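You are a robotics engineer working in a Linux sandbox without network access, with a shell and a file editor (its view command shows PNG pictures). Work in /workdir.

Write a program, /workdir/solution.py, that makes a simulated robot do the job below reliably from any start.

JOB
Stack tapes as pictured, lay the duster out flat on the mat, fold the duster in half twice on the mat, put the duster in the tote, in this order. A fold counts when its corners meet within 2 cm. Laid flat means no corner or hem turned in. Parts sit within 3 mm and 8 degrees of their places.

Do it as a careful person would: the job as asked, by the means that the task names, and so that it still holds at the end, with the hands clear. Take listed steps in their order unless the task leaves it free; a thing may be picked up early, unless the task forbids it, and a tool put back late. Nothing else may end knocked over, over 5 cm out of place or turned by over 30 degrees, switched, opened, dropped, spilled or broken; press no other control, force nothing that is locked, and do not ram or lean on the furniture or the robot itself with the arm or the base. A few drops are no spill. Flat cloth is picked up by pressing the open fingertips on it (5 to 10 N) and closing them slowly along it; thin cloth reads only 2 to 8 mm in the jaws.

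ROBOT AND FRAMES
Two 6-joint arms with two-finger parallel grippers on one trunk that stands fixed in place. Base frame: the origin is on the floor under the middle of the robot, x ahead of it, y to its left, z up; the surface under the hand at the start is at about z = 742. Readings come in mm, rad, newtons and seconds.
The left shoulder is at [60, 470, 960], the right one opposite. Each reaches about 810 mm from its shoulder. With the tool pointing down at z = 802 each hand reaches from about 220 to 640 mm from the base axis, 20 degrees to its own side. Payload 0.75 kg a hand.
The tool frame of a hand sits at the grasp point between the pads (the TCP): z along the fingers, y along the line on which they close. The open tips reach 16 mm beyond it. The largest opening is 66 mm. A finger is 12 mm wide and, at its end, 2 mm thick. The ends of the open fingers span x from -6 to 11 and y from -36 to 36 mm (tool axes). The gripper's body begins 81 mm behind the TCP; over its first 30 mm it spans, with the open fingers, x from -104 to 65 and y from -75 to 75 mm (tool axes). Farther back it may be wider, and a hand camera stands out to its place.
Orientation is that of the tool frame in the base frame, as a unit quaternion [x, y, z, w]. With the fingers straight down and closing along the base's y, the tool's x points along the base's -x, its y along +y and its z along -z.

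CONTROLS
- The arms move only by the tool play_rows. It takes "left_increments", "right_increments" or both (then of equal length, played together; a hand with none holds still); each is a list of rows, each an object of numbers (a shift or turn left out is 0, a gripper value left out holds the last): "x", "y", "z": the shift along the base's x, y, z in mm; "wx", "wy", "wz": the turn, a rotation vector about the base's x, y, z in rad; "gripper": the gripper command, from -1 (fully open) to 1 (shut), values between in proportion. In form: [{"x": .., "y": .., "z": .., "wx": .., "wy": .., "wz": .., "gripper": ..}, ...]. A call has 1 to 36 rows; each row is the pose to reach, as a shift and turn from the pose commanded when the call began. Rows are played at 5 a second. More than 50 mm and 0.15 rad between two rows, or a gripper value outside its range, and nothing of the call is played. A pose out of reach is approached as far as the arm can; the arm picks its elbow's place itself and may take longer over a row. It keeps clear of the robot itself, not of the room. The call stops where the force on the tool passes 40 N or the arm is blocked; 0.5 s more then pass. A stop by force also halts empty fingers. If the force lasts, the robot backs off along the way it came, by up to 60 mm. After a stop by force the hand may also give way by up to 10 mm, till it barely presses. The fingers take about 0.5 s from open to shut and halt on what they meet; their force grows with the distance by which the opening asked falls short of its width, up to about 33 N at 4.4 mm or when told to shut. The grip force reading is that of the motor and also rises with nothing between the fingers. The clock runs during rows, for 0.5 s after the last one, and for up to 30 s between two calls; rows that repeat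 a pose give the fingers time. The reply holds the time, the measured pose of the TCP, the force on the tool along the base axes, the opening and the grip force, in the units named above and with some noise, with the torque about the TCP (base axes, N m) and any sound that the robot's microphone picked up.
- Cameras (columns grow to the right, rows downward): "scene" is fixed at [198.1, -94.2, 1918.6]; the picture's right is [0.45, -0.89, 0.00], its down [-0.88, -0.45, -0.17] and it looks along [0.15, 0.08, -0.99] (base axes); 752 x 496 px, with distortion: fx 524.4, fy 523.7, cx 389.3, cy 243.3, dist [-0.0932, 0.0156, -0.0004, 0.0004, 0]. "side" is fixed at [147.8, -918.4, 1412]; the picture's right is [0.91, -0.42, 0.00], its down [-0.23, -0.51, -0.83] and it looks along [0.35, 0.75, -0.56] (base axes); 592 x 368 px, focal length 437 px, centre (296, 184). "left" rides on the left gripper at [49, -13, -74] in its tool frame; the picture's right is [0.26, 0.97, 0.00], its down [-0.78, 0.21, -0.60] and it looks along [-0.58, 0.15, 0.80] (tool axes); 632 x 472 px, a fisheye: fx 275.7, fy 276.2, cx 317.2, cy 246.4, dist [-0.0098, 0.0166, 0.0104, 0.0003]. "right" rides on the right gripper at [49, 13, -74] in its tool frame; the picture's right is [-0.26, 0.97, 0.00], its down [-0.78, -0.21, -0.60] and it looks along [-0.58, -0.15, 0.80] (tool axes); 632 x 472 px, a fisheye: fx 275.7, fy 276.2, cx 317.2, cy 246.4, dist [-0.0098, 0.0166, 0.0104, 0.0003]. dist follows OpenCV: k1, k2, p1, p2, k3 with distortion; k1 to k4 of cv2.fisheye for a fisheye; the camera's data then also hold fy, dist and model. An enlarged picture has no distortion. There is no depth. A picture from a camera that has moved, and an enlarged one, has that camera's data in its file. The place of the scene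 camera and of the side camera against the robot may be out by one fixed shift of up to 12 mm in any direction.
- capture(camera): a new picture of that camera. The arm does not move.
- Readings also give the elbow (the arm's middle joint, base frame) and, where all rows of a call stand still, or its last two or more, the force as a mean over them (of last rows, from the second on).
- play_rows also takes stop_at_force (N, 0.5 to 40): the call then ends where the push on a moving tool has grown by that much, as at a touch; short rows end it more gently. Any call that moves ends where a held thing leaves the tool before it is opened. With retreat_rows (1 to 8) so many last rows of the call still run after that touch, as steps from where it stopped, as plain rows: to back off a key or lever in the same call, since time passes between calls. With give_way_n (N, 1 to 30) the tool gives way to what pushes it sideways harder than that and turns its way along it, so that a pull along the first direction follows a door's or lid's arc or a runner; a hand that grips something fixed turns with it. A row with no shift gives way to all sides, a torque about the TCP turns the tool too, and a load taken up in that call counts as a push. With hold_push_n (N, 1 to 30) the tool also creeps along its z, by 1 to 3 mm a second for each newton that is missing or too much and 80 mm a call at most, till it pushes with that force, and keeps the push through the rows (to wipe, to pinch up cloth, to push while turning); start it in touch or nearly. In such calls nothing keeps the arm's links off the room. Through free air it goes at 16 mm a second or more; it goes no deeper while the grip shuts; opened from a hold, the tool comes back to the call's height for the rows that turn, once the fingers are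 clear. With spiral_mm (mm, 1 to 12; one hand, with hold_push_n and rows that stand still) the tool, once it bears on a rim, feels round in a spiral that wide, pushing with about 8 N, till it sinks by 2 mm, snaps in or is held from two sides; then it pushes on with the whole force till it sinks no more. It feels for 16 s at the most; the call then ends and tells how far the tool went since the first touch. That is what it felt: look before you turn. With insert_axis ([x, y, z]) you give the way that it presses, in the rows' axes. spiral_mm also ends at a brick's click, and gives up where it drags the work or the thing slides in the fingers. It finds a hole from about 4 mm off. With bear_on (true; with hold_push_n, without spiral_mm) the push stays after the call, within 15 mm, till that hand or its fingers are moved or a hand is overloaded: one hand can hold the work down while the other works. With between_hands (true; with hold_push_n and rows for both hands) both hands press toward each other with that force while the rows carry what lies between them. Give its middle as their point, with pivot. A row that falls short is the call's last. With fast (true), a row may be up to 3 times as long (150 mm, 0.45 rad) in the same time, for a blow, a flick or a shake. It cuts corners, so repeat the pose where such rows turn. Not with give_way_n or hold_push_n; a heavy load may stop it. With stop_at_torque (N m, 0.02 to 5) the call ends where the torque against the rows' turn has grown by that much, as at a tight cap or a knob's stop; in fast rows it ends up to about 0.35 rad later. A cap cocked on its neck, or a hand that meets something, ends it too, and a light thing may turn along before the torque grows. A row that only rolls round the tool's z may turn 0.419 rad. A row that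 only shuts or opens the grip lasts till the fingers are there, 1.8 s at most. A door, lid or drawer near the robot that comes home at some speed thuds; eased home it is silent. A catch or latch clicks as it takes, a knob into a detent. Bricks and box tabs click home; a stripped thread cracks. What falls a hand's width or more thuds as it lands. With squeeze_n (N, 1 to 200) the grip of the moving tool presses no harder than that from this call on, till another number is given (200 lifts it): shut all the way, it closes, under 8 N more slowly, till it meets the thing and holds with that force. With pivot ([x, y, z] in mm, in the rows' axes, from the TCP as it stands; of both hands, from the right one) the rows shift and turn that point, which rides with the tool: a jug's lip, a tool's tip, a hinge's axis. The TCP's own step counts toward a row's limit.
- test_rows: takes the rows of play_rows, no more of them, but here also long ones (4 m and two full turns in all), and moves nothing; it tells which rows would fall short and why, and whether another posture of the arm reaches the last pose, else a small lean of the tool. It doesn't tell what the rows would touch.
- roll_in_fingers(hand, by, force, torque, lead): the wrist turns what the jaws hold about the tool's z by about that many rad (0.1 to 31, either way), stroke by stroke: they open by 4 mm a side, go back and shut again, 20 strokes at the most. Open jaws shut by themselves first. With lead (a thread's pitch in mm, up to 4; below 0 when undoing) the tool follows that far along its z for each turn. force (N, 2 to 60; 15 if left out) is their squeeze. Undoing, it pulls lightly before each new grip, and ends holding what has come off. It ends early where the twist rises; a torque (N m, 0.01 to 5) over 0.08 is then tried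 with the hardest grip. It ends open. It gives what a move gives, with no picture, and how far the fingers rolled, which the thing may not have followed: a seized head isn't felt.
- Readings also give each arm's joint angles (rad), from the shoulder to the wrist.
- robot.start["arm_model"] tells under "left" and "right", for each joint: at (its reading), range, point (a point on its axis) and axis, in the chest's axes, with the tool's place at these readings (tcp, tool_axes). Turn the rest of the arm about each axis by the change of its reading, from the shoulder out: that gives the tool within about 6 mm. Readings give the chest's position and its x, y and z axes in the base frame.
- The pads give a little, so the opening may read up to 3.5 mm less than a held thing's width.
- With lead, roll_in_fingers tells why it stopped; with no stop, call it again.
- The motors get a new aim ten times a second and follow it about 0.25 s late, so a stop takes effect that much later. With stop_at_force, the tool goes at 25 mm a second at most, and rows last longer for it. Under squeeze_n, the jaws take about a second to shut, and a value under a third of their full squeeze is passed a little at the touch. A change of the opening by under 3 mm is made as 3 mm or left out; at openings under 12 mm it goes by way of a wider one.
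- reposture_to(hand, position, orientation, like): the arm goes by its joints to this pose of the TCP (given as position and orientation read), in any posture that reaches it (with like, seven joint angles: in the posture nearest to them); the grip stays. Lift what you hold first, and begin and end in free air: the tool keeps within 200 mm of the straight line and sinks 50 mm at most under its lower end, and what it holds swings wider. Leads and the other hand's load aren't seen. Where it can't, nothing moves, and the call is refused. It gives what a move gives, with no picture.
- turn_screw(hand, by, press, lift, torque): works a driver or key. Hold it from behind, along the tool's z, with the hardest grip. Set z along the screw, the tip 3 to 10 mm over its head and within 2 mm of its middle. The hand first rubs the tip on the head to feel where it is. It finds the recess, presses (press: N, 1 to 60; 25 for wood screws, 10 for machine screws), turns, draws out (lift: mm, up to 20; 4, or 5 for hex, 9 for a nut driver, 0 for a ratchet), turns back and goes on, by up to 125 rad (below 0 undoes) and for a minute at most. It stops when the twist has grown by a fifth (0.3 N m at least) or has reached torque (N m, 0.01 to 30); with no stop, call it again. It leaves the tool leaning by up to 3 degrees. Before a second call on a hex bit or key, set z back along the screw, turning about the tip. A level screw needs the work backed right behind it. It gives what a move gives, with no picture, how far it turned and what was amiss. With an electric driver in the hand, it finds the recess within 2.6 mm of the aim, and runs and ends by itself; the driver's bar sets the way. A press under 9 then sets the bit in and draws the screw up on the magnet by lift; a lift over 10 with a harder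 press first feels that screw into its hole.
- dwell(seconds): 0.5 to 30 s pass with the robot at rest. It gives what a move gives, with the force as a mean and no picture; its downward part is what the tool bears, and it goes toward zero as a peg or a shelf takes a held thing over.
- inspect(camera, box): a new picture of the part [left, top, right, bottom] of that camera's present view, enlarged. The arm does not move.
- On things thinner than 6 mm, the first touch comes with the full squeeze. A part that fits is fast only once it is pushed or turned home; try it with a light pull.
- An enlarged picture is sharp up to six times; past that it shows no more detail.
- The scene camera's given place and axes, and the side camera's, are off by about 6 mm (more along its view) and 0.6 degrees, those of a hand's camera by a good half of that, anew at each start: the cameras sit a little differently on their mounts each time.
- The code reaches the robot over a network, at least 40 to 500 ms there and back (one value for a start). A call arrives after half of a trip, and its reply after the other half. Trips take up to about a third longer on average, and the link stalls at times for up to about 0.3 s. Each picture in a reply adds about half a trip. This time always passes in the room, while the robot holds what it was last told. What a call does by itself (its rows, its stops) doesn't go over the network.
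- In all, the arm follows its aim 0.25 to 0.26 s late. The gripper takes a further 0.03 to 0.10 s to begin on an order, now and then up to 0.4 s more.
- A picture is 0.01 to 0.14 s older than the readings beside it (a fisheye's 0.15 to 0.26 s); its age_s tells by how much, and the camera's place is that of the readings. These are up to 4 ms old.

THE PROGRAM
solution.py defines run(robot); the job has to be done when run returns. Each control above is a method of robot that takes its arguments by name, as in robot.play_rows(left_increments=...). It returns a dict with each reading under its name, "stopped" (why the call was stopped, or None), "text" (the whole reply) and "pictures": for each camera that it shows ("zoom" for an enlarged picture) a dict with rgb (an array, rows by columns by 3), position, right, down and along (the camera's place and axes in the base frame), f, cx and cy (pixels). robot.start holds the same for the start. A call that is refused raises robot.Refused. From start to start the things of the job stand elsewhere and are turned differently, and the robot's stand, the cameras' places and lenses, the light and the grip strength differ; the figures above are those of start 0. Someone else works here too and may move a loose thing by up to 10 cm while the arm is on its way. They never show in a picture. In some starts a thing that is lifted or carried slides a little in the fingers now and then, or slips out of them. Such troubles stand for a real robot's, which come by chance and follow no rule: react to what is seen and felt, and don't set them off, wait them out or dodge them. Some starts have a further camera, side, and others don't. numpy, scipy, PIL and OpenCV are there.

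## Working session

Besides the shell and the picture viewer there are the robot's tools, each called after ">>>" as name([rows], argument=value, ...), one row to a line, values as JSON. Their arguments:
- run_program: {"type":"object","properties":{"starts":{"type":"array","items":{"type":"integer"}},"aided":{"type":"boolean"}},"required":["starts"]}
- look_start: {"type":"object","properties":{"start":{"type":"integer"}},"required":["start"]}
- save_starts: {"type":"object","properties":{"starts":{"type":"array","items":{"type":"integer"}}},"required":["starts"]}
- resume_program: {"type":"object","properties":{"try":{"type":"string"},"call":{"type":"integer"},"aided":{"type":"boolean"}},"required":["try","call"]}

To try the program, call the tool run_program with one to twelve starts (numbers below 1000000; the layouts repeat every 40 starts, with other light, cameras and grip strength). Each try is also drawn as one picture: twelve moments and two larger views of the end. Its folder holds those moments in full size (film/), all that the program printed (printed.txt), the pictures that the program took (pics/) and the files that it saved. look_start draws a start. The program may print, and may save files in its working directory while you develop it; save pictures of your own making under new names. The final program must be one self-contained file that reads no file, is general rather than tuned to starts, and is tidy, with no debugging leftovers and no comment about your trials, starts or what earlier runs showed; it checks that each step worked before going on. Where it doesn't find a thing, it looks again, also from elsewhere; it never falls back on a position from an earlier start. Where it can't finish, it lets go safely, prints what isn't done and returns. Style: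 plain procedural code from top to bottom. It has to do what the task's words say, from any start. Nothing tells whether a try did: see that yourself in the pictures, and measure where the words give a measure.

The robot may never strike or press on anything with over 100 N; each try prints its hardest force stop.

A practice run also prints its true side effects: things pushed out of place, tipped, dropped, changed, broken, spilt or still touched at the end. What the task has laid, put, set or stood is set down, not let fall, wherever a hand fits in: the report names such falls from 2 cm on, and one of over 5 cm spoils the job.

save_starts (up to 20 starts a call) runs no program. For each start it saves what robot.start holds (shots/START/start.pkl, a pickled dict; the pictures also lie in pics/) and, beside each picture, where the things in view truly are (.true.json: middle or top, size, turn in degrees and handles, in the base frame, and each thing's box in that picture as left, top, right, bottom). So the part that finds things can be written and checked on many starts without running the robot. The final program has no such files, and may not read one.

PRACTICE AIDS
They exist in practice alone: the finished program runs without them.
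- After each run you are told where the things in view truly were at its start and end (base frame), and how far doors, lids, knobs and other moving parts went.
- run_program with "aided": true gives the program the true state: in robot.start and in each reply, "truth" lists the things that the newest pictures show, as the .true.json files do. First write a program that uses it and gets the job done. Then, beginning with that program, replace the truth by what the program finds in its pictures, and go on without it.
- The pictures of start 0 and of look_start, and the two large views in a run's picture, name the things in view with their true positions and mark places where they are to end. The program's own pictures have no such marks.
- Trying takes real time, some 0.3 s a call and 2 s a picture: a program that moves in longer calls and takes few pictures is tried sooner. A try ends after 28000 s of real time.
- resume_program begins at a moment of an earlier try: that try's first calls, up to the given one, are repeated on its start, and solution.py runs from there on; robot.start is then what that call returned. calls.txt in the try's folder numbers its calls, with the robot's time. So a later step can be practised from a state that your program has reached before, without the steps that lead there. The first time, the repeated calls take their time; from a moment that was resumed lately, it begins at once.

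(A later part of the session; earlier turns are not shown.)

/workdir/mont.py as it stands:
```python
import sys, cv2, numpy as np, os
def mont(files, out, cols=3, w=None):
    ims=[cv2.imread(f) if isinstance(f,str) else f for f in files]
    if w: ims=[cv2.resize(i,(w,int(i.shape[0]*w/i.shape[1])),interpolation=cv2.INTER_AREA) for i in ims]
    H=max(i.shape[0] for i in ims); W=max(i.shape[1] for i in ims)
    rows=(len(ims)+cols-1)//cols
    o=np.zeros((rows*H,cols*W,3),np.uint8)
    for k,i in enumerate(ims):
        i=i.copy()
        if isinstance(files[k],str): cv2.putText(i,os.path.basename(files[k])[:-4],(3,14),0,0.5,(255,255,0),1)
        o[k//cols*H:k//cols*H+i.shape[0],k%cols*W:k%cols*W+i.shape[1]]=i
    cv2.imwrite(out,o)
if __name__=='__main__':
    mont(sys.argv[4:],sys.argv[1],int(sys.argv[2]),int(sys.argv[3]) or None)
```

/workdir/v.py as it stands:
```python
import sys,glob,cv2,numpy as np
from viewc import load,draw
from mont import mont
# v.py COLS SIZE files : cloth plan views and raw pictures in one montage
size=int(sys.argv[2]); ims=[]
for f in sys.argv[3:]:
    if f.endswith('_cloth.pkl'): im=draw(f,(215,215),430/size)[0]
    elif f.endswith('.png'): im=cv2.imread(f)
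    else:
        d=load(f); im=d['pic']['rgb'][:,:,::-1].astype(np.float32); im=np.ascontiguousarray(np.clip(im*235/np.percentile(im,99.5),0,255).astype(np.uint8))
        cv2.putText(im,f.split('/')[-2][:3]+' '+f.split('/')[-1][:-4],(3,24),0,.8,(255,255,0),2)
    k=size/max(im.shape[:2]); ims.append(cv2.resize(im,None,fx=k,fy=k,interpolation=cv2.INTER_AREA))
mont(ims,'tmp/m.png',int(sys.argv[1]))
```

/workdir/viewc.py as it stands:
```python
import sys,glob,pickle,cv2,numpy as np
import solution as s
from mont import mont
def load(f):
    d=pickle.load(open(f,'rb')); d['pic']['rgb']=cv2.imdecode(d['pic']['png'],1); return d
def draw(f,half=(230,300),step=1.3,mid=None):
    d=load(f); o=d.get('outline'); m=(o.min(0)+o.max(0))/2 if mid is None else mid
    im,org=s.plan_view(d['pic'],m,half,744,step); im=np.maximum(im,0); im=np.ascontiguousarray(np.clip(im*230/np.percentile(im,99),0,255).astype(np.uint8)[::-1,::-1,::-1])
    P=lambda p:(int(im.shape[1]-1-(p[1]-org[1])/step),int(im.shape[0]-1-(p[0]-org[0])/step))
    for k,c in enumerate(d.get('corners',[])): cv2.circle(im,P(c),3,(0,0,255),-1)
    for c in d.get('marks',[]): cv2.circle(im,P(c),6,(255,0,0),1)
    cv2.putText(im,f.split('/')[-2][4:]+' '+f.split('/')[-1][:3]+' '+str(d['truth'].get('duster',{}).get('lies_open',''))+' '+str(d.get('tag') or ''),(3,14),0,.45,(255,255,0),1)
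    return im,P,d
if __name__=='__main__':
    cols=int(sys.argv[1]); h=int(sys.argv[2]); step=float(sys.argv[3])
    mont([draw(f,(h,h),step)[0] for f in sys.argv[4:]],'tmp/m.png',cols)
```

View /workdir/tmp/m.png

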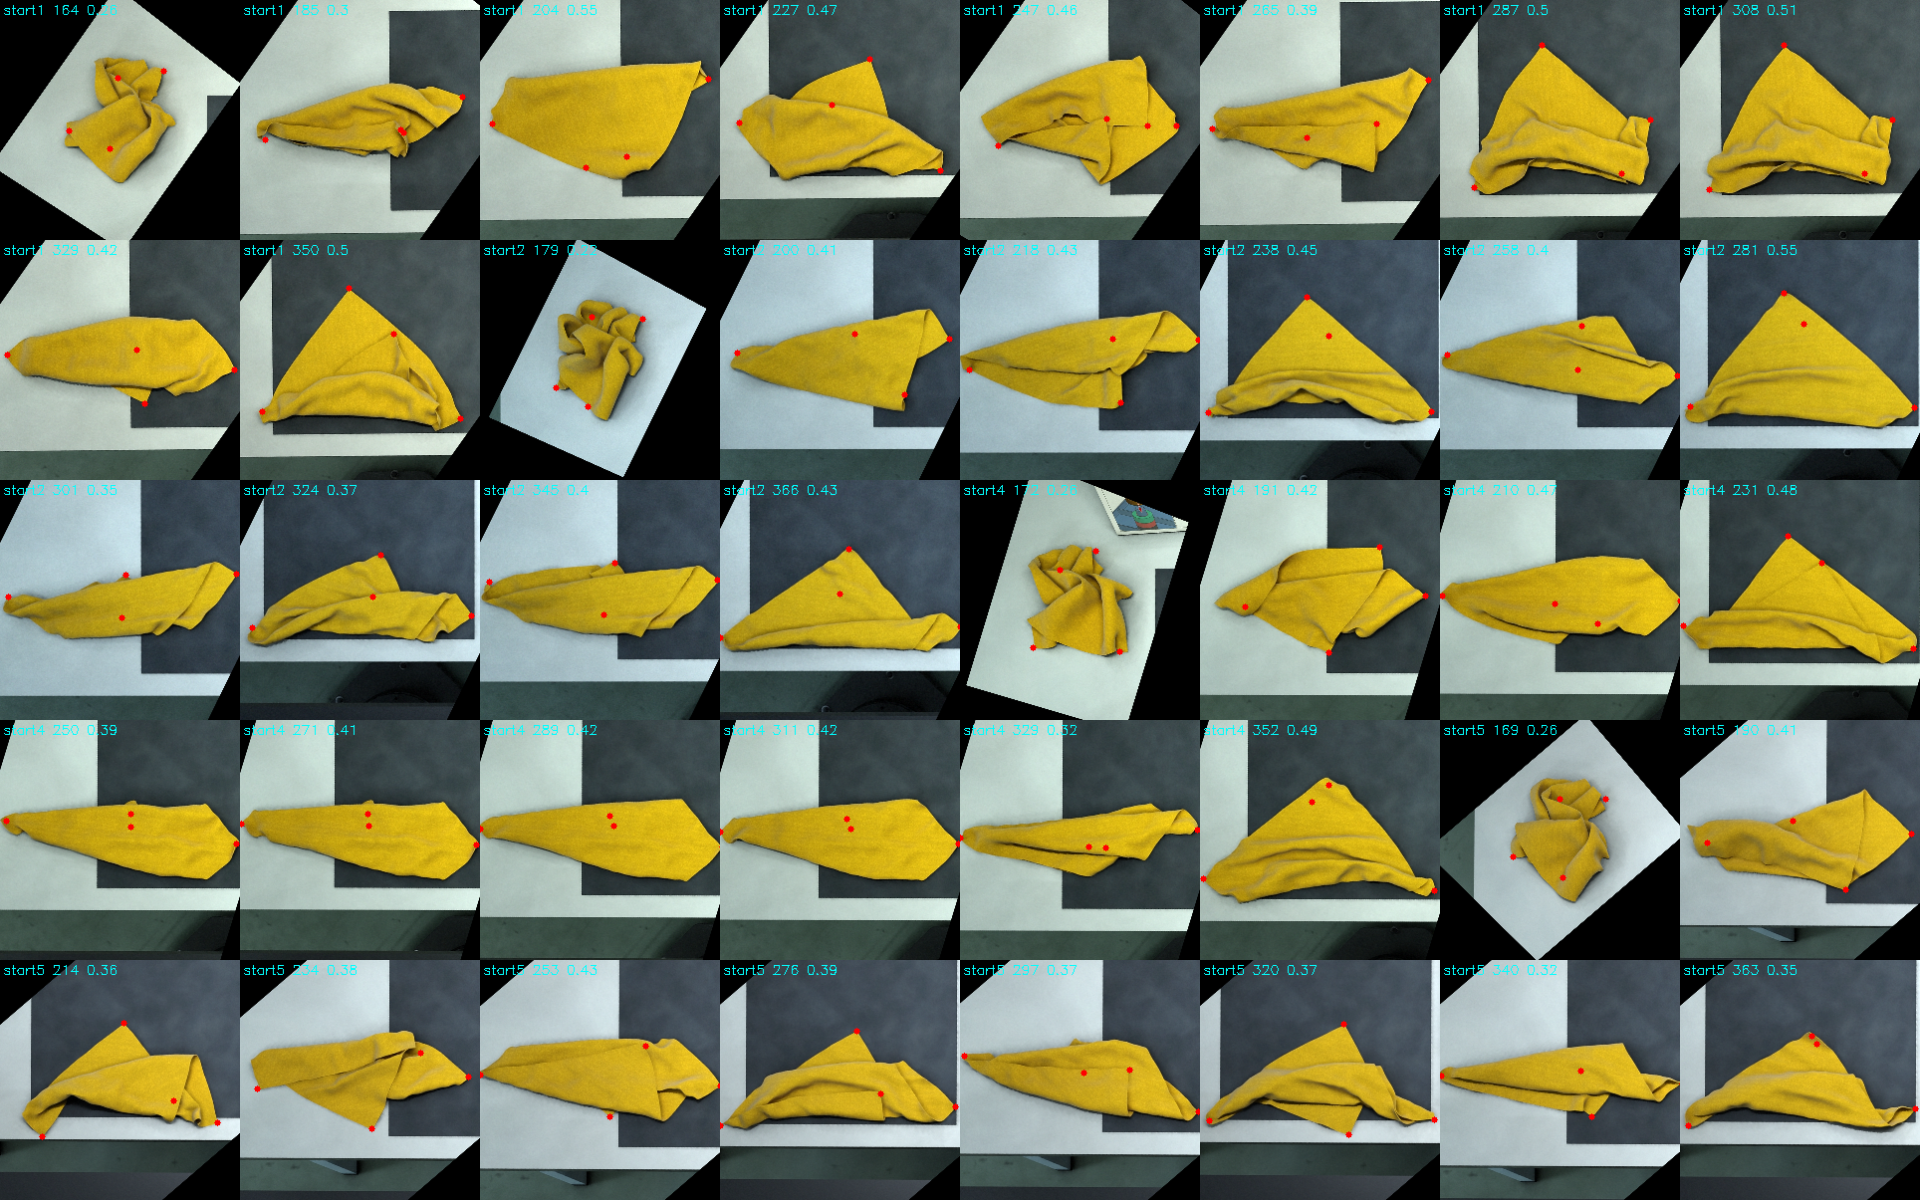

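```bash
cd /workdir && python3 v.py 8 240 $(ls runs/044_start{6,7,8,12}/*_cloth.pkl);  for s in 6 7; do echo "== $s"; sed -n '/TAPES DONE/,$p' runs/044_start$s/notes.txt | grep -v -e ' bed ' -e 'near \[' -e 'swept' -e 'cloth open' -e 'down \[' -e diameter | cut -c1-150 | head -70; done
```

```text
== 6
[166 262s 182r] TAPES DONE
[168 262s 184r] flat? open 0.256 sides [120.5 208.7 199.3 202.9] gaps [11.2  1.5 75.6  3.7] stray 35.2 at [[30.0, 239.0], [151.0, 237.0], [306.0, 376.
[168 262s 184r] ACTION hang
[168 262s 184r] take {'left': ([46.0, 247.0], 37, 0.0)} 
[181 287s 214r] lifted left tip [530.6 307.4 770.7] lag [0. 0. 0.] [ 0. -0.  0.] F [4.2, -2.8, -4.6] w 2.4 gf 33.1
[188 309s 246r] flat? open 0.432 sides [448.3 235.3 390.2 165.7] gaps [105.1 114.1   2.1  47.6] stray 85.5 at [[-196.0, 291.0], [-111.0, -149.0], [67.
[188 309s 246r] ACTION slant
[188 309s 246r] take {'left': ([-77.0, 322.0], -52, 0.0), 'right': ([45.0, -3.0], 142, 0.56)} 
[197 325s 266r] stopped: stopped in row 5 (left hand): the force on the tool passed its limit at 40 N (the readings are from after the stop); the comm
[199 330s 273r] lifted left tip [395.1 368.3 782.9] lag [0. 0. 0.] [-0.  0.  0.] F [0.0, -0.1, -5.0] w 1.8 gf 33.1
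[199 330s 273r] lifted right tip [517.8  49.7 776.3] lag [0. 0. 0.] [ 0. -0. -0.] F [8.0, 7.9, -5.4] w 1.5 gf 32.4
[200 334s 281r]   span 335 324.1 pull 0.4 0.2 1.8 1.5
[200 334s 281r] taut 322 away False swing -0.35
[209 353s 305r] flat? open 0.626 sides [320.9 418.1 311.8 315.8] gaps [181.1  97.2   5.6  27.5] stray 146.4 at [[-357.0, -8.0], [-173.0, -270.0], [81.
[209 353s 305r] hems [1.8]
[209 353s 305r] ACTION hem
[209 353s 305r] take {'left': ([69.0, 59.0], -171, 0.24), 'right': ([-114.0, -176.0], 142, 0.0)} 
[221 372s 329r] stopped: stopped in row 6 (right hand): the held thing left the tool; the commanded pose is now the measured one
[223 378s 335r] lifted left tip [534.4 103.6 779.5] lag [-0. -0.  0.] [-0. -0. -0.] F [9.8, -6.1, -4.6] w 1.8 gf 32.6
[223 378s 335r] lifted right tip [ 363.8 -133.   780.9] lag [0. 0. 0.] [-0.  0.  0.] F [0.7, 1.3, -5.2] w 1.5 gf 32.8
[224 384s 344r]   span 286 276.7 pull -0.1 0.4 1.8 1.5
[225 385s 345r]   span 294 279.7 pull 0.5 0.2 1.8 1.5
[226 386s 347r]   span 302 287.4 pull -0.0 -0.0 1.8 1.5
[227 388s 348r]   span 310 295.1 pull 0.9 0.9 1.8 1.5
[227 388s 348r] taut 293 away True swing 0.64
[236 408s 372r] flat? open 0.993 sides [311.6 317.5 317.3 313. ] gaps [4.6 3.  1.5 7.9] stray 5.6 at [[-154.0, 173.0], [-160.0, -138.0], [157.0, -155.
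[236 408s 372r] FLAT
[238 413s 375r] corner left [ 0.  -1.6]
[239 413s 376r] corner right [ 2.  -2.9]
[248 425s 388r] corner left [2.8 1.8]
[249 425s 390r] corner right [2. 3.]
[249 425s 390r] hold {'left': (22.2, 12.9), 'right': (26.5, 11.1)}
[250 425s 394r] stopped: stopped in row 6 (left hand): the held thing left the tool; the commanded pose is now the measured one
[252 436s 404r] lifted left tip [333.7 202.8 783.8] lag [0. 0. 0.] [0. 0. 0.] F [0.4, -1.2, -5.3] w 1.5 gf 32.7
[252 436s 404r] lifted right tip [340.9 -82.3 781. ] lag [ 0. -0. -0.] [-0.  0.  0.] F [1.1, 1.2, -5.6] w 1.8 gf 8.3
[253 443s 416r] top left tip [ 593.5  230.6 1060. ] lag [ 2.6 -3.1  1.2] [-0.5  1.4  0.2] F [3.9, -2.14, 3.66] w 1.5 gf 33.3
[253 443s 416r] top right tip [ 305.3  238.3 1060.8] lag [-0.2  2.8  1.7] [-1.3  0.  -0.7] F [-4.31, -12.33, -2.47] w 1.8 gf 8.1
[254 448s 424r] turn left tip [591.   -8.9 876.2] lag [-0.5  1.3 -0.7] [ 0.5  0.6 -0.3] F [-9.7, 9.2, 1.1] w 1.5 gf 32.5
[254 448s 424r] turn right tip [310.4 -14.5 877.7] lag [ 0.8  0.6 -0.1] [-0.8 -0.3 -0. ] F [5.6, 9.2, -0.3] w 1.8 gf 7.9
[256 450s 429r] corner left [-34.9  15.4]
[257 450s 430r] corner right [-54.9   9.7]
[258 450s 431r] mid [[-169, 158, 743], [-173, 13, 832], [123, 16, 835], [130, 129, 751]] spread 337
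[261 457s 440r] low [-1.1 -1.2 -0.9] left tip [603.3 174.7 756.1] lag [-1.1  1.2 -0.8] [ 0.1  0.1 -0.4] F [-8.9, 4.3, 1.8] w 1.5 gf 33.5
[262 457s 441r] low [ 1.6 -0.6 -3. ] right tip [314.  186.6 754. ] lag [-0.7 -1.4 -3. ] [-0.2  0.2  0.1] F [-4.1, -10.7, 3.9] w 1.8 gf 7.4
[269 472s 453r] folded? open 0.497 sides [317.  154.2 317.5 156.6] gaps [4.9 1.4 2.2 4.4] stray 5.4 at [[-180.0, -4.0], [136.0, -15.0], [141.0, 139.0]
[269 472s 453r] FOLD1 True
[270 472s 454r]  [[-169, 158, 743], [-173, 149, 755], [139, 139, 755], [130, 129, 751]] spread 312
[272 478s 457r] corner left [1.8 5.2]
[273 478s 458r] corner right [-3.2  7. ]
[284 493s 478r] corner left [4.  1.6]
[285 493s 479r] corner right [ 1.9 -1.7]
[285 493s 479r] hold {'left': (28.5, 18.0), 'right': (27.0, 19.5)}
[286 493s 483r] stopped: stopped in row 4 (left hand): the force on the tool passed its limit at 58 N (the readings are from after the stop); the comm
[288 498s 491r] lifted left tip [307.4 186.8 784.7] lag [0. 0. 0.] [0. 0. 0.] F [0.4, -1.6, -4.5] w 1.8 gf 33.1
[288 498s 491r] lifted right tip [308.   64.3 781.3] lag [ 0. -0.  0.] [-0.  0. -0.] F [3.7, 6.7, -5.5] w 2.1 gf 33.4
[289 498s 492r] held [[-177, 149, 743], [-168, 144, 780], [118, 153, 743], [128, 124, 751]] spread 306
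[295 505s 511r] corner left [31.   3.8]
[296 505s 512r] corner right [55.  -5.7]
[297 505s 514r] mid [[-190, 83, 748], [-98, 138, 823], [16, 158, 743], [32, 121, 751]] spread 225
[300 512s 528r] low [-0.1  0.1 -1.3] left tip [487.  186.2 755.7] lag [-0.1  0.1 -1.3] [0.  0.1 0.2] F [-5.9, 2.1, 2.8] w 1.8 gf 32.9
[301 512s 530r] low [-0.3  2.5  4.3] right tip [505.6  63.5 761.3] lag [-0.6  2.3  4.3] [0.5 0.1 0.5] F [0.3, 0.8, 2.3] w 2.1 gf 33.5
[308 526s 543r] folded? open 0.247 sides [154.  171.6 181.  145.1] gaps [12.3  3.3 34.6 11.9] stray 20.1 at [[-115.0, 144.0], [-100.0, -9.0], [72.0, -
[308 526s 543r] FOLD2 False
[309 526s 543r] F2 [[-98, 47, 763], [25, 141, 760], [17, 159, 743], [32, 121, 751]] spread 162
[310 526s 544r] take {'right': ([-13.0, -5.0], 95, 0.52)} 
[322 546s 582r] stopped: stopped in row 6 (right hand): the held thing left the tool; the commanded pose is now the measured one
[324 551s 590r] lifted right tip [469.5  55.6 777.7] lag [ 0. -0.  0.] [ 0. -0. -0.] F [2.2, 2.7, -5.1] w 2.1 gf 33.0
[325 551s 591r] held [[-96, 20, 766], [25, 141, 761], [17, 159, 743], [33, 122, 751]] spread 181
[327 556s 605r] rim [[10, -204, 833], [43, -159, 759], [-20, -53, 754], [-10, -76, 751]] spread 173
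[333 568s 630r] END [[10, -324, 786], [60, -240, 755], [37, -165, 743], [1, -173, 743]] spread 167
== 7
[164 246s 182r] TAPES DONE
[166 246s 183r] flat? open 0.256 sides [135.8 180.4 194.4 182.5] gaps [12.7  4.6 54.7  0.4] stray 32.7 at [[-18.0, 322.0], [104.0, 262.0], [263.0, 348
[166 246s 183r] ACTION hang
[166 246s 183r] take {'left': ([2.0, 322.0], 20, 0.0)} 
[177 262s 203r] stopped: stopped in row 6 (left hand): the held thing left the tool; the commanded pose is now the measured one
[179 271s 212r] lifted left tip [491.4 303.4 779.5] lag [0. 0. 0.] [-0.  0. -0.] F [0.8, -0.5, -5.3] w 3.0 gf 4.4
[186 293s 244r] flat? open 0.411 sides [283.5 402.3 109.9 283.1] gaps [ 8.9 94.8 23.3 17. ] stray 32.2 at [[-148.0, 120.0], [36.0, -96.0], [5.0, 305.0
[186 293s 244r] ACTION slant
[186 293s 244r] take {'left': ([-60.0, 367.0], -76, 0.0), 'right': ([4.0, 29.0], 152, 0.32)} 
[199 316s 275r] lifted left tip [411.9 333.2 777.1] lag [0. 0. 0.] [-0. -0.  0.] F [-0.9, -0.6, -5.2] w 2.7 gf 23.1
[199 316s 275r] lifted right tip [458.   13.8 762.1] lag [ 0. -0. -0.] [0. 0. 0.] F [1.2, 2.2, -4.7] w 1.7 gf 23.2
[200 320s 282r]   span 317 304.4 pull -0.1 -0.6 2.5 1.7
[200 320s 282r] taut 302 away False swing -0.14
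[209 339s 306r] flat? open 0.518 sides [282.7 381.3 341.1 314. ] gaps [200.8  65.   11.   46.6] stray 153.4 at [[-347.0, 2.0], [-179.0, -225.0], [85.0
[209 339s 306r] hems [3.4 4.6]
[209 339s 306r] ACTION hem
[209 339s 306r] take {'left': ([51.0, 48.0], -177, 0.4), 'right': ([-154.0, -141.0], 123, 0.0)} top
[219 355s 327r] stopped: stopped in row 3 (right hand): the held thing left the tool; the commanded pose is now the measured one
[221 365s 339r] lifted left tip [523.2  30.3 775.2] lag [ 0. -0.  0.] [-0.  0. -0.] F [0.7, -0.5, -4.6] w 1.9 gf 22.7
[221 365s 339r] lifted right tip [ 319.  -162.2  781. ] lag [0. 0. 0.] [-0.  0. -0.] F [-0.1, -0.2, -5.1] w 2.9 gf 3.1
[222 370s 350r]   span 275 261.8 pull -0.9 0.5 1.9 2.9
[223 371s 352r]   span 283 264.6 pull 1.2 -0.1 1.9 2.9
[224 372s 354r]   span 291 273.4 pull -0.2 -0.5 1.9 2.9
[225 374s 355r]   span 299 279.7 pull 0.7 -0.4 1.9 2.9
[226 375s 357r]   span 307 285.7 pull 1.3 -0.2 1.9 2.9
[227 376s 359r]   span 315 288.7 pull 2.2 0.9 1.9 2.9
[228 377s 361r]   span 323 290.9 pull 3.2 2.0 1.9 2.9
[228 377s 361r] taut 289 away True swing 0.82
[237 397s 388r] flat? open 0.949 sides [314.7 281.1 315.9 327.2] gaps [ 2.8  4.6  3.7 19. ] stray 13.0 at [[-155.0, 147.0], [-134.0, -167.0], [147.0, 
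[237 397s 388r] hems [2.5 4.6]
[237 397s 388r] ACTION hem
[237 397s 388r] take {'left': ([-144.0, 136.0], 2, 0.0), 'right': ([-125.0, -151.0], 3, 0.0)} 
[249 421s 417r] stopped: stopped in row 4 (right hand): the held thing left the tool; the commanded pose is now the measured one
[249 422s 417r] lifted left tip [345.8 121.2 771.2] lag [0. 0. 0.] [0. 0. 0.] F [-0.1, -0.1, -0.8] w 1.7 gf 22.9
[249 422s 417r] lifted right tip [ 367.6 -171.7  772.7] lag [0. 0. 0.] [0. 0. 0.] F [-1.2, -0.7, -0.4] w 0.8 gf 0.0
[250 427s 423r]   span 288 280.5 pull -0.2 0.5 1.7 0.8
[251 428s 425r]   span 296 284.2 pull 0.7 -0.1 1.7 0.8
[252 429s 427r]   span 304 291.4 pull 0.9 -0.3 1.7 0.8
[253 431s 428r]   span 312 298.6 pull 1.1 -0.0 1.7 0.8
[253 431s 428r] taut 297 away False swing -0.07
[262 452s 454r] flat? open 0.384 sides [361.3   0.3 201.5 388.6] gaps [47.5  4.6  4.7 38.4] stray 78.4 at [[-200.0, 146.0], [138.0, 18.0], [138.0, 18.
[262 452s 454r] ACTION hang
[262 452s 454r] take {'left': ([-147.0, 154.0], -39, 0.0)} 
[274 470s 478r] stopped: stopped in row 6 (left hand): the force on the tool passed its limit at 40 N (the readings are from after the stop); the comm
[276 475s 483r] lifted left tip [331.5 135.5 781.3] lag [0. 0. 0.] [-0. -0. -0.] F [-0.3, -0.4, -4.8] w 1.7 gf 23.1
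[283 496s 512r] flat? open 0.382 sides [245.1 101.3 449.9 239.9] gaps [ 7.3 20.5 36.1 22.3] stray 28.0 at [[-136.0, 157.0], [-52.0, -74.0], [48.0, -58
[283 496s 512r] ACTION slant
[283 496s 512r] take {'left': ([-52.0, 352.0], -100, 0.0), 'right': ([-66.0, -12.0], 37, 0.0)} 
[294 513s 537r] stopped: stopped in row 5 (right hand): the force on the tool passed its limit at 40 N (the readings are from after the stop); the com
[296 522s 550r] lifted left tip [418.8 324.7 781.5] lag [0. 0. 0.] [ 0. -0.  0.] F [0.7, -0.3, -4.9] w 1.5 gf 16.1
[296 522s 550r] lifted right tip [412.6 -27.8 774.7] lag [ 0. -0.  0.] [-0.  0. -0.] F [1.0, 1.3, -5.3] w 1.7 gf 22.6
[297 526s 557r]   span 347 336.0 pull -0.4 -0.3 1.5 1.7
[297 526s 557r] taut 334 away False swing 0.02
[305 544s 582r] flat? open 0.513 sides [  6.7 327.2 279.5 383. ] gaps [ 1.3  3.2 22.   4.7] stray 49.5 at [[-137.0, -178.0], [-132.0, -183.0], [103.0,
[305 544s 582r] hems [4.6 6.3]
[305 544s 582r] ACTION hem
[305 544s 582r] take {'left': ([57.0, 37.0], -170, 0.44), 'right': ([-126.0, -165.0], 142, 0.0)} top
[317 570s 614r] lifted left tip [522.9  18.6 761.9] lag [-0.  0.  0.] [-0.  0.  0.] F [2.1, -3.0, -4.1] w 2.9 gf 8.8
[317 570s 614r] lifted right tip [ 346.6 -187.7  776.1] lag [ 0. -0. -0.] [0. 0. 0.] F [4.1, 3.3, -4.2] w 2.9 gf 1.9
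[318 575s 623r]   span 265 254.1 pull -0.6 0.3 2.9 2.9
[319 576s 625r]   span 273 256.4 pull 0.7 -0.4 2.9 2.9
[320 577s 627r]   span 281 263.8 pull 0.9 -0.3 2.9 2.9
[321 578s 629r]   span 289 270.9 pull 0.5 0.4 2.9 2.9
[322 580s 631r]   span 297 272.2 pull 2.4 0.7 2.9 2.9
[323 581s 632r]   span 305 275.5 pull 3.3 1.8 3.0 2.9
[323 581s 632r] taut 273 away True swing 0.71
[332 602s 658r] flat? open 0.922 sides [312.3 283.6 313.2 305.1] gaps [ 6.4  1.3  0.9 19.8] stray 13.8 at [[-148.0, 169.0], [-134.0, -143.0], [150.0, 
[332 602s 658r] hems [2.8 3.4]
[332 602s 658r] ACTION hem
[332 602s 658r] take {'left': ([-137.0, 156.0], -3, 0.0), 'right': ([-126.0, -131.0], -1, 0.0)} 
```

View /workdir/tmp/m.png

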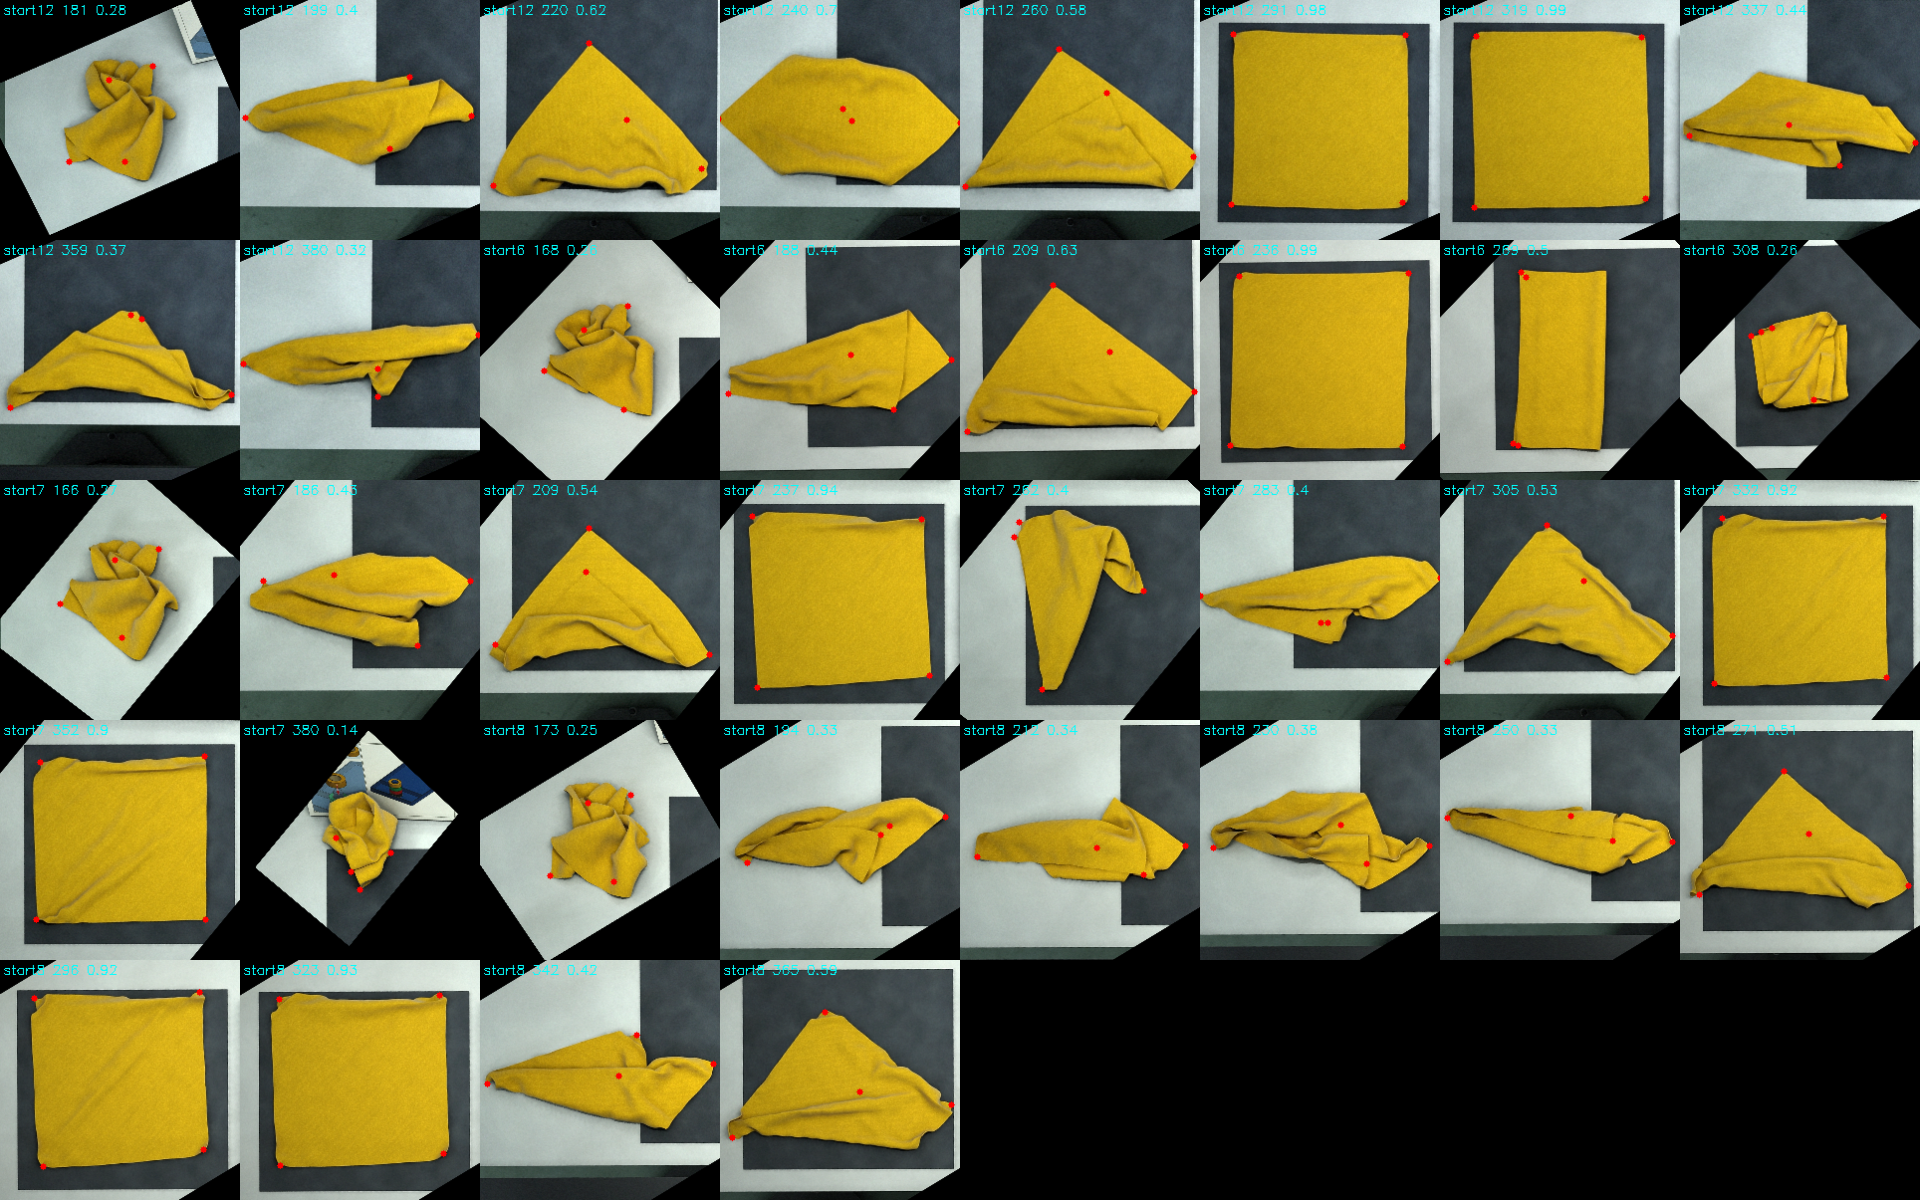

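```bash
cd /workdir && grep -h -B1 -e 'swept' runs/044_start{6,7,3,12}/notes.txt | grep -v -e '^--' -e ' bed ' -e 'hold {' | sed -e 's/the commanded pose is now the measured one//' -e 's/(the readings are from after the stop)//' | cut -c1-175 | head -90; grep -n -A12 'hold {' runs/044_start6/notes.txt | head -5; tail -n 130 runs/044_start6/calls.txt | grep -n 'play_rows' | sed -n '50,64p' | cut -c1-250
```

```text
[179 281s 204r] swept, pin moved -1.6 roll 10.7 left tip [533.8 298.7 744.3] lag [-4.7 -6.4 -0.3] [-0.2  0.6 -0.8] F [-1.8, -2.3, 15.4] w 12.3 gf 2.2
[197 325s 266r] stopped: stopped in row 5 (left hand): the force on the tool passed its limit at 40 N ; 
[197 327s 266r] swept, pin moved -9.0 roll -5.1 left tip [398.9 367.7 744.1] lag [0. 0. 0.] [0. 0. 0.] F [-0.7, 0.2, 1.4] w 16.2 gf 0.1
[197 327s 266r] swept, pin moved -7.0 roll 6.0 right tip [519.8  51.5 747.2] lag [0. 0. 0.] [0. 0. 0.] F [-4.0, -4.8, 5.4] w 14.4 gf 0.8
[221 372s 329r] stopped: stopped in row 6 (right hand): the held thing left the tool; 
[221 375s 329r] swept, pin moved 2.9 roll -9.6 left tip [534.3 103.6 747.2] lag [0. 0. 0.] [0. 0. 0.] F [-8.7, 5.3, 4.2] w 12.0 gf 0.0
[221 375s 329r] swept, pin moved -14.4 roll 9.6 right tip [ 367.7 -130.9  745.4] lag [0. 0. 0.] [0. 0. 0.] F [-0.2, -0.4, -1.2] w 11.4 gf 0.0
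[250 425s 394r] stopped: stopped in row 6 (left hand): the held thing left the tool; 
[250 429s 394r] swept, pin moved -3.9 roll 10.4 left tip [336.4 201.1 746.3] lag [0. 0. 0.] [0. 0. 0.] F [0.7, -1.6, 0.4] w 12.9 gf 0.1
[250 429s 394r] swept, pin moved -3.2 roll -9.5 right tip [341.5 -78.8 745.5] lag [0. 0. 0.] [0. 0. 0.] F [-0.6, -3.1, 2.4] w 10.2 gf 0.1
[286 493s 483r] stopped: stopped in row 4 (left hand): the force on the tool passed its limit at 58 N ; 
[286 495s 483r] swept, pin moved -11.5 roll 7.2 left tip [308.6 184.  746.6] lag [0. 0. 0.] [0. 0. 0.] F [-13.4, 16.0, 27.5] w 25.8 gf 17.6
[286 495s 483r] swept, pin moved -7.1 roll -7.8 right tip [306.8  65.8 746.4] lag [0. 0. 0.] [0. 0. 0.] F [-2.6, -4.0, 3.5] w 20.4 gf 4.4
[322 546s 582r] stopped: stopped in row 6 (right hand): the held thing left the tool; 
[322 548s 582r] swept, pin moved -0.5 roll 13.1 right tip [472.1  57.6 749.6] lag [0. 0. 0.] [0. 0. 0.] F [-1.8, -2.7, 3.8] w 10.2 gf 5.0
[177 262s 203r] stopped: stopped in row 6 (left hand): the held thing left the tool; 
[177 264s 203r] swept, pin moved -1.2 roll 9.9 left tip [495.1 302.2 744.3] lag [0. 0. 0.] [0. 0. 0.] F [-3.7, 2.1, 0.9] w 10.4 gf 0.9
[197 312s 267r] swept, pin moved -8.2 roll -10.2 left tip [415.6 346.5 744. ] lag [-1.9 14.8 -0.1] [0.9 1.8 1.5] F [-10.5, 12.6, 25.2] w 13.7 gf 7.5
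[197 312s 267r] swept, pin moved -9.6 roll 9.2 right tip [477.3  12.6 745.3] lag [11.5 -8.5 -0.4] [-0.1 -0.8 -0.9] F [-5.4, -8.3, 6.3] w 9.9 gf 1.7
[247 415s 405r] swept, pin moved 1.6 roll 10.1 left tip [346.  114.3 745.7] lag [-4.7 -2.9  0.1] [-0.1  0.  -0.9] F [-2.1, 0.9, 11.0] w 12.2 gf 1.2
[247 415s 405r] swept, pin moved 5.3 roll -10.2 right tip [ 370.2 -167.4  744.8] lag [-0.4  1.8  0.1] [-0.1  0.3  0.1] F [0.6, -0.6, 7.7] w 11.2 gf 0.1
[274 470s 478r] stopped: stopped in row 6 (left hand): the force on the tool passed its limit at 40 N ; 
[274 472s 478r] swept, pin moved -5.9 roll 7.2 left tip [333.2 130.8 745.4] lag [0. 0. 0.] [0. 0. 0.] F [-2.3, 1.3, 4.3] w 12.9 gf 2.5
[294 513s 537r] stopped: stopped in row 5 (right hand): the force on the tool passed its limit at 40 N ; 
[294 515s 537r] swept, pin moved 0.7 roll -7.2 left tip [423.4 322.  744. ] lag [0. 0. 0.] [0. 0. 0.] F [1.6, -1.3, 2.0] w 14.1 gf 0.6
[294 515s 537r] swept, pin moved -6.7 roll -4.1 right tip [415.9 -24.5 744.3] lag [0. 0. 0.] [0. 0. 0.] F [-2.3, -3.0, 1.1] w 15.0 gf 1.3
[341 616s 675r] stopped: stopped in row 6 (right hand): the force on the tool passed its limit at 42 N ; 
[341 617s 675r] swept, pin moved -4.6 roll 6.7 left tip [348.2 134.7 746.4] lag [0. 0. 0.] [0. 0. 0.] F [-2.9, 5.3, 2.2] w 10.1 gf 1.8
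[341 617s 675r] swept, pin moved -18.0 roll -6.3 right tip [ 344.3 -146.5  744.7] lag [0. 0. 0.] [0. 0. 0.] F [-0.6, -0.4, 4.6] w 12.5 gf 0.6
[361 651s 711r] stopped: stopped in row 6 (right hand): the force on the tool passed its limit at 41 N ; 
[361 652s 711r] swept, pin moved -11.1 roll 4.9 left tip [348.9 135.5 746.7] lag [0. 0. 0.] [0. 0. 0.] F [-4.0, 4.1, 2.0] w 10.1 gf 0.3
[361 652s 711r] swept, pin moved -17.9 roll -5.4 right tip [ 340.1 -138.3  744.7] lag [0. 0. 0.] [0. 0. 0.] F [-1.7, -2.7, 6.1] w 17.1 gf 0.5
[392 713s 830r] swept, pin moved 1.6 roll 12.4 left tip [618.5 100.2 747.8] lag [-3.1 -3.4  0.2] [-0.3  0.4 -0.4] F [0.2, -0.2, 11.6] w 10.6 gf 0.0
[177 266s 202r] stopped: stopped in row 6 (left hand): the force on the tool passed its limit at 40 N ; 
[177 268s 202r] swept, pin moved -10.7 roll -5.1 left tip [518.9 431.7 743.7] lag [0. 0. 0.] [0. 0. 0.] F [-2.7, -0.5, 1.8] w 11.6 gf 0.8
[195 312s 259r] swept, pin moved 1.1 roll -10.6 left tip [420.8 350.6 744.4] lag [1.6 4.8 0.5] [ 0.6 -0.2  0.7] F [-1.8, 2.3, 6.5] w 12.0 gf 1.6
[195 312s 259r] swept, pin moved -6.6 roll 9.3 right tip [459.   18.1 746.1] lag [ 9.8 -7.1 -0.2] [-0.1 -0.3 -0.6] F [-5.3, -9.7, 6.7] w 10.8 gf 1.2
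[219 356s 325r] swept, pin moved 4.1 roll -12.6 left tip [313.1 220.7 744.2] lag [0.7 1.6 0.3] [0.4 0.4 0.2] F [-2.9, 1.8, 7.9] w 10.8 gf 1.6
[238 393s 378r] stopped: stopped in row 6 (right hand): the held thing left the tool; 
[238 395s 378r] swept, pin moved 5.5 roll -9.7 left tip [451.1 279.  743.7] lag [0. 0. 0.] [0. 0. 0.] F [-2.7, 0.6, 5.3] w 12.0 gf 0.0
[238 395s 378r] swept, pin moved -2.5 roll 8.9 right tip [361.9 -30.8 744.5] lag [0. 0. 0.] [0. 0. 0.] F [0.6, -0.3, 2.0] w 12.2 gf 0.0
[259 433s 429r] stopped: stopped in row 5 (left hand): the force on the tool passed its limit at 48 N ; 
[259 435s 429r] swept, pin moved -23.8 roll -5.3 left tip [318.  310.2 743.7] lag [0. 0. 0.] [0. 0. 0.] F [-3.8, 2.3, 1.1] w 11.0 gf 0.1
[278 475s 482r] stopped: stopped in row 5 (right hand): the force on the tool passed its limit at 40 N ; 
[278 476s 482r] swept, pin moved -14.0 roll -4.4 left tip [418.5 354.5 743.3] lag [0. 0. 0.] [0. 0. 0.] F [-6.7, 2.0, 5.6] w 16.9 gf 0.9
[278 476s 482r] swept, pin moved -5.6 roll -4.5 right tip [356.5  20.4 744.5] lag [0. 0. 0.] [0. 0. 0.] F [-3.5, -6.1, 2.4] w 17.1 gf 1.6
[300 519s 536r] stopped: stopped in row 5 (left hand): the force on the tool passed its limit at 48 N ; 
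[300 520s 536r] swept, pin moved -14.9 roll -4.1 left tip [309.9 246.9 743.3] lag [0. 0. 0.] [0. 0. 0.] F [-2.0, 1.8, 2.9] w 12.5 gf 0.0
[319 558s 594r] stopped: stopped in row 4 (right hand): the force on the tool passed its limit at 40 N ; 
[319 560s 594r] swept, pin moved -8.9 roll -4.3 left tip [415.9 364.1 743.4] lag [0. 0. 0.] [0. 0. 0.] F [0.3, -0.3, 4.2] w 20.1 gf 0.1
[319 560s 594r] swept, pin moved -7.0 roll -3.0 right tip [316.2  31.4 744.9] lag [0. 0. 0.] [0. 0. 0.] F [-2.2, -3.1, 0.5] w 20.9 gf 0.6
[341 601s 651r] stopped: stopped in row 3 (left hand): the force on the tool passed its limit at 43 N ; 
[341 602s 651r] swept, pin moved -9.0 roll -2.8 left tip [307.4 249.6 743. ] lag [0. 0. 0.] [0. 0. 0.] F [-0.7, -0.7, -0.2] w 30.0 gf 0.0
[362 645s 716r] swept, pin moved 5.8 roll -10.3 left tip [401.  345.6 744.1] lag [-0.6  2.2  0.4] [ 0.4 -0.3 -0.7] F [-4.0, 2.9, 5.0] w 12.3 gf 0.0
[362 645s 716r] swept, pin moved -3.7 roll 12.1 right tip [500.5  98.6 747.9] lag [ 8.2 -5.1  0.6] [ 0.2 -0.5 -0.6] F [1.6, -0.7, 10.1] w 12.0 gf 0.0
[190 349s 239r] stopped: stopped in row 6 (left hand): the force on the tool passed its limit at 40 N ; 
[190 352s 239r] swept, pin moved -8.6 roll -7.3 left tip [538.  374.2 743.2] lag [0. 0. 0.] [0. 0. 0.] F [0.9, 0.6, 2.2] w 7.8 gf 1.2
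[208 397s 295r] swept, pin moved -4.3 roll -10.4 left tip [425.1 332.4 743. ] lag [0.5 9.2 0.1] [0.7 0.4 0.4] F [0.1, 5.5, 9.0] w 10.1 gf 2.4
[208 397s 295r] swept, pin moved -5.5 roll 9.1 right tip [465.1  -8.6 746. ] lag [ 8.8 -6.3 -0.8] [-0.2 -0.2 -0.6] F [-6.9, -8.0, 15.4] w 10.9 gf 0.1
[231 446s 354r] stopped: stopped in row 4 (left hand): the force on the tool passed its limit at 49 N ; 
[231 448s 354r] swept, pin moved -10.6 roll -6.2 left tip [307.5 139.4 743.4] lag [0. 0. 0.] [0. 0. 0.] F [-3.9, 7.0, 13.1] w 22.4 gf 3.2
[249 490s 402r] stopped: stopped in row 6 (left hand): the force on the tool passed its limit at 40 N ; 
[249 492s 402r] swept, pin moved -17.5 roll -7.3 left tip [422.8 327.1 742.8] lag [0. 0. 0.] [0. 0. 0.] F [0.2, 0.4, 1.4] w 12.3 gf 0.4
[249 492s 402r] swept, pin moved -14.4 roll 7.1 right tip [480.6 -33.7 745.9] lag [0. 0. 0.] [0. 0. 0.] F [-3.6, -3.6, 3.2] w 12.3 gf 0.1
[272 548s 475r] swept, pin moved 1.4 roll -13.5 left tip [310.4 121.8 743.8] lag [4.5 3.6 0.4] [ 0.3  0.2 -0.1] F [-0.1, 8.2, 20.1] w 12.9 gf 6.0
[272 548s 475r] swept, pin moved -3.7 roll 10.0 right tip [530.3 -26.2 746.8] lag [ 7.8 -6.3  0.3] [ 0.2 -0.4 -0.7] F [-6.9, -7.5, 7.3] w 12.3 gf 1.0
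[301 616s 558r] swept, pin moved -7.5 roll -9.2 left tip [632.4  74.1 747.3] lag [ 7.6 10.4  0.5] [ 0.6 -0.6  0.5] F [-6.1, 5.4, 6.6] w 10.4 gf 0.5
[301 616s 558r] swept, pin moved -2.4 roll 9.2 right tip [ 622.7 -208.7  747.2] lag [ 6.7 -5.   0.6] [-0.3 -1.1  0.2] F [-6.3, -3.1, 6.0] w 11.8 gf 1.6
[328 680s 630r] stopped: stopped in row 6 (left hand): the held thing left the tool; 
[328 682s 630r] swept, pin moved 5.4 roll 9.7 left tip [342.9  57.5 745.2] lag [0. 0. 0.] [0. 0. 0.] F [1.0, -1.2, -0.7] w 12.0 gf 0.0
[348 732s 690r] swept, pin moved 5.6 roll -11.2 left tip [427.4 315.  743.4] lag [-0.7  0.3  0.1] [ 0.2  0.2 -0.2] F [-0.6, 1.0, 4.0] w 11.8 gf 0.0
[348 732s 690r] swept, pin moved -8.0 roll 10.1 right tip [441.6 -33.3 745.6] lag [ 9.9 -8.6 -0.2] [-0.6 -0.3 -1.5] F [6.5, 2.4, 12.0] w 10.1 gf 4.2
[371 786s 762r] stopped: stopped in row 5 (left hand): the force on the tool passed its limit at 48 N ; 
[371 788s 762r] swept, pin moved -8.7 roll 6.4 left tip [296.3 139.8 743.5] lag [0. 0. 0.] [0. 0. 0.] F [0.9, -0.3, 1.1] w 24.6 gf 0.1
[392 836s 831r] stopped: stopped in row 5 (left hand): the force on the tool passed its limit at 43 N ; 
[392 838s 831r] swept, pin moved -10.4 roll 5.7 left tip [398.5 294.4 742.9] lag [0. 0. 0.] [0. 0. 0.] F [2.3, -2.1, 2.4] w 14.3 gf 0.7
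[392 838s 831r] swept, pin moved -3.7 roll 7.1 right tip [471.9 -56.3 746.6] lag [0. 0. 0.] [0. 0. 0.] F [-6.1, -5.0, -0.2] w 14.8 gf 3.8
110:[249 425s 390r] hold {'left': (22.2, 12.9), 'right': (26.5, 11.1)}
111-[250 425s 394r] stopped: stopped in row 6 (left hand): the held thing left the tool; the commanded pose is now the measured one
112-[250 429s 394r] swept, pin moved -3.9 roll 10.4 left tip [336.4 201.1 746.3] lag [0. 0. 0.] [0. 0. 0.] F [0.7, -1.6, 0.4] w 12.9 gf 0.1
113-[250 429s 394r] swept, pin moved -3.2 roll -9.5 right tip [341.5 -78.8 745.5] lag [0. 0. 0.] [0. 0. 0.] F [-0.6, -3.1, 2.4] w 10.2 gf 0.1
114-[252 436s 404r] lifted left tip [333.7 202.8 783.8] lag [0. 0. 0.] [0. 0. 0.] F [0.4, -1.2, -5.3] w 1.5 gf 32.7
63:267 472.1 s play_rows
67:271 478.1 s play_rows
70:274 480.0 s play_rows
71:275 481.3 s play_rows
72:276 482.5 s play_rows
73:277 484.6 s play_rows
74:278 485.9 s play_rows
75:279 487.2 s play_rows
76:280 488.5 s play_rows
77:281 489.8 s play_rows
78:282 491.2 s play_rows
79:283 492.7 s play_rows
82:286 494.8 s play_rows
83:287 496.1 s play_rows
84:288 497.8 s play_rows
```

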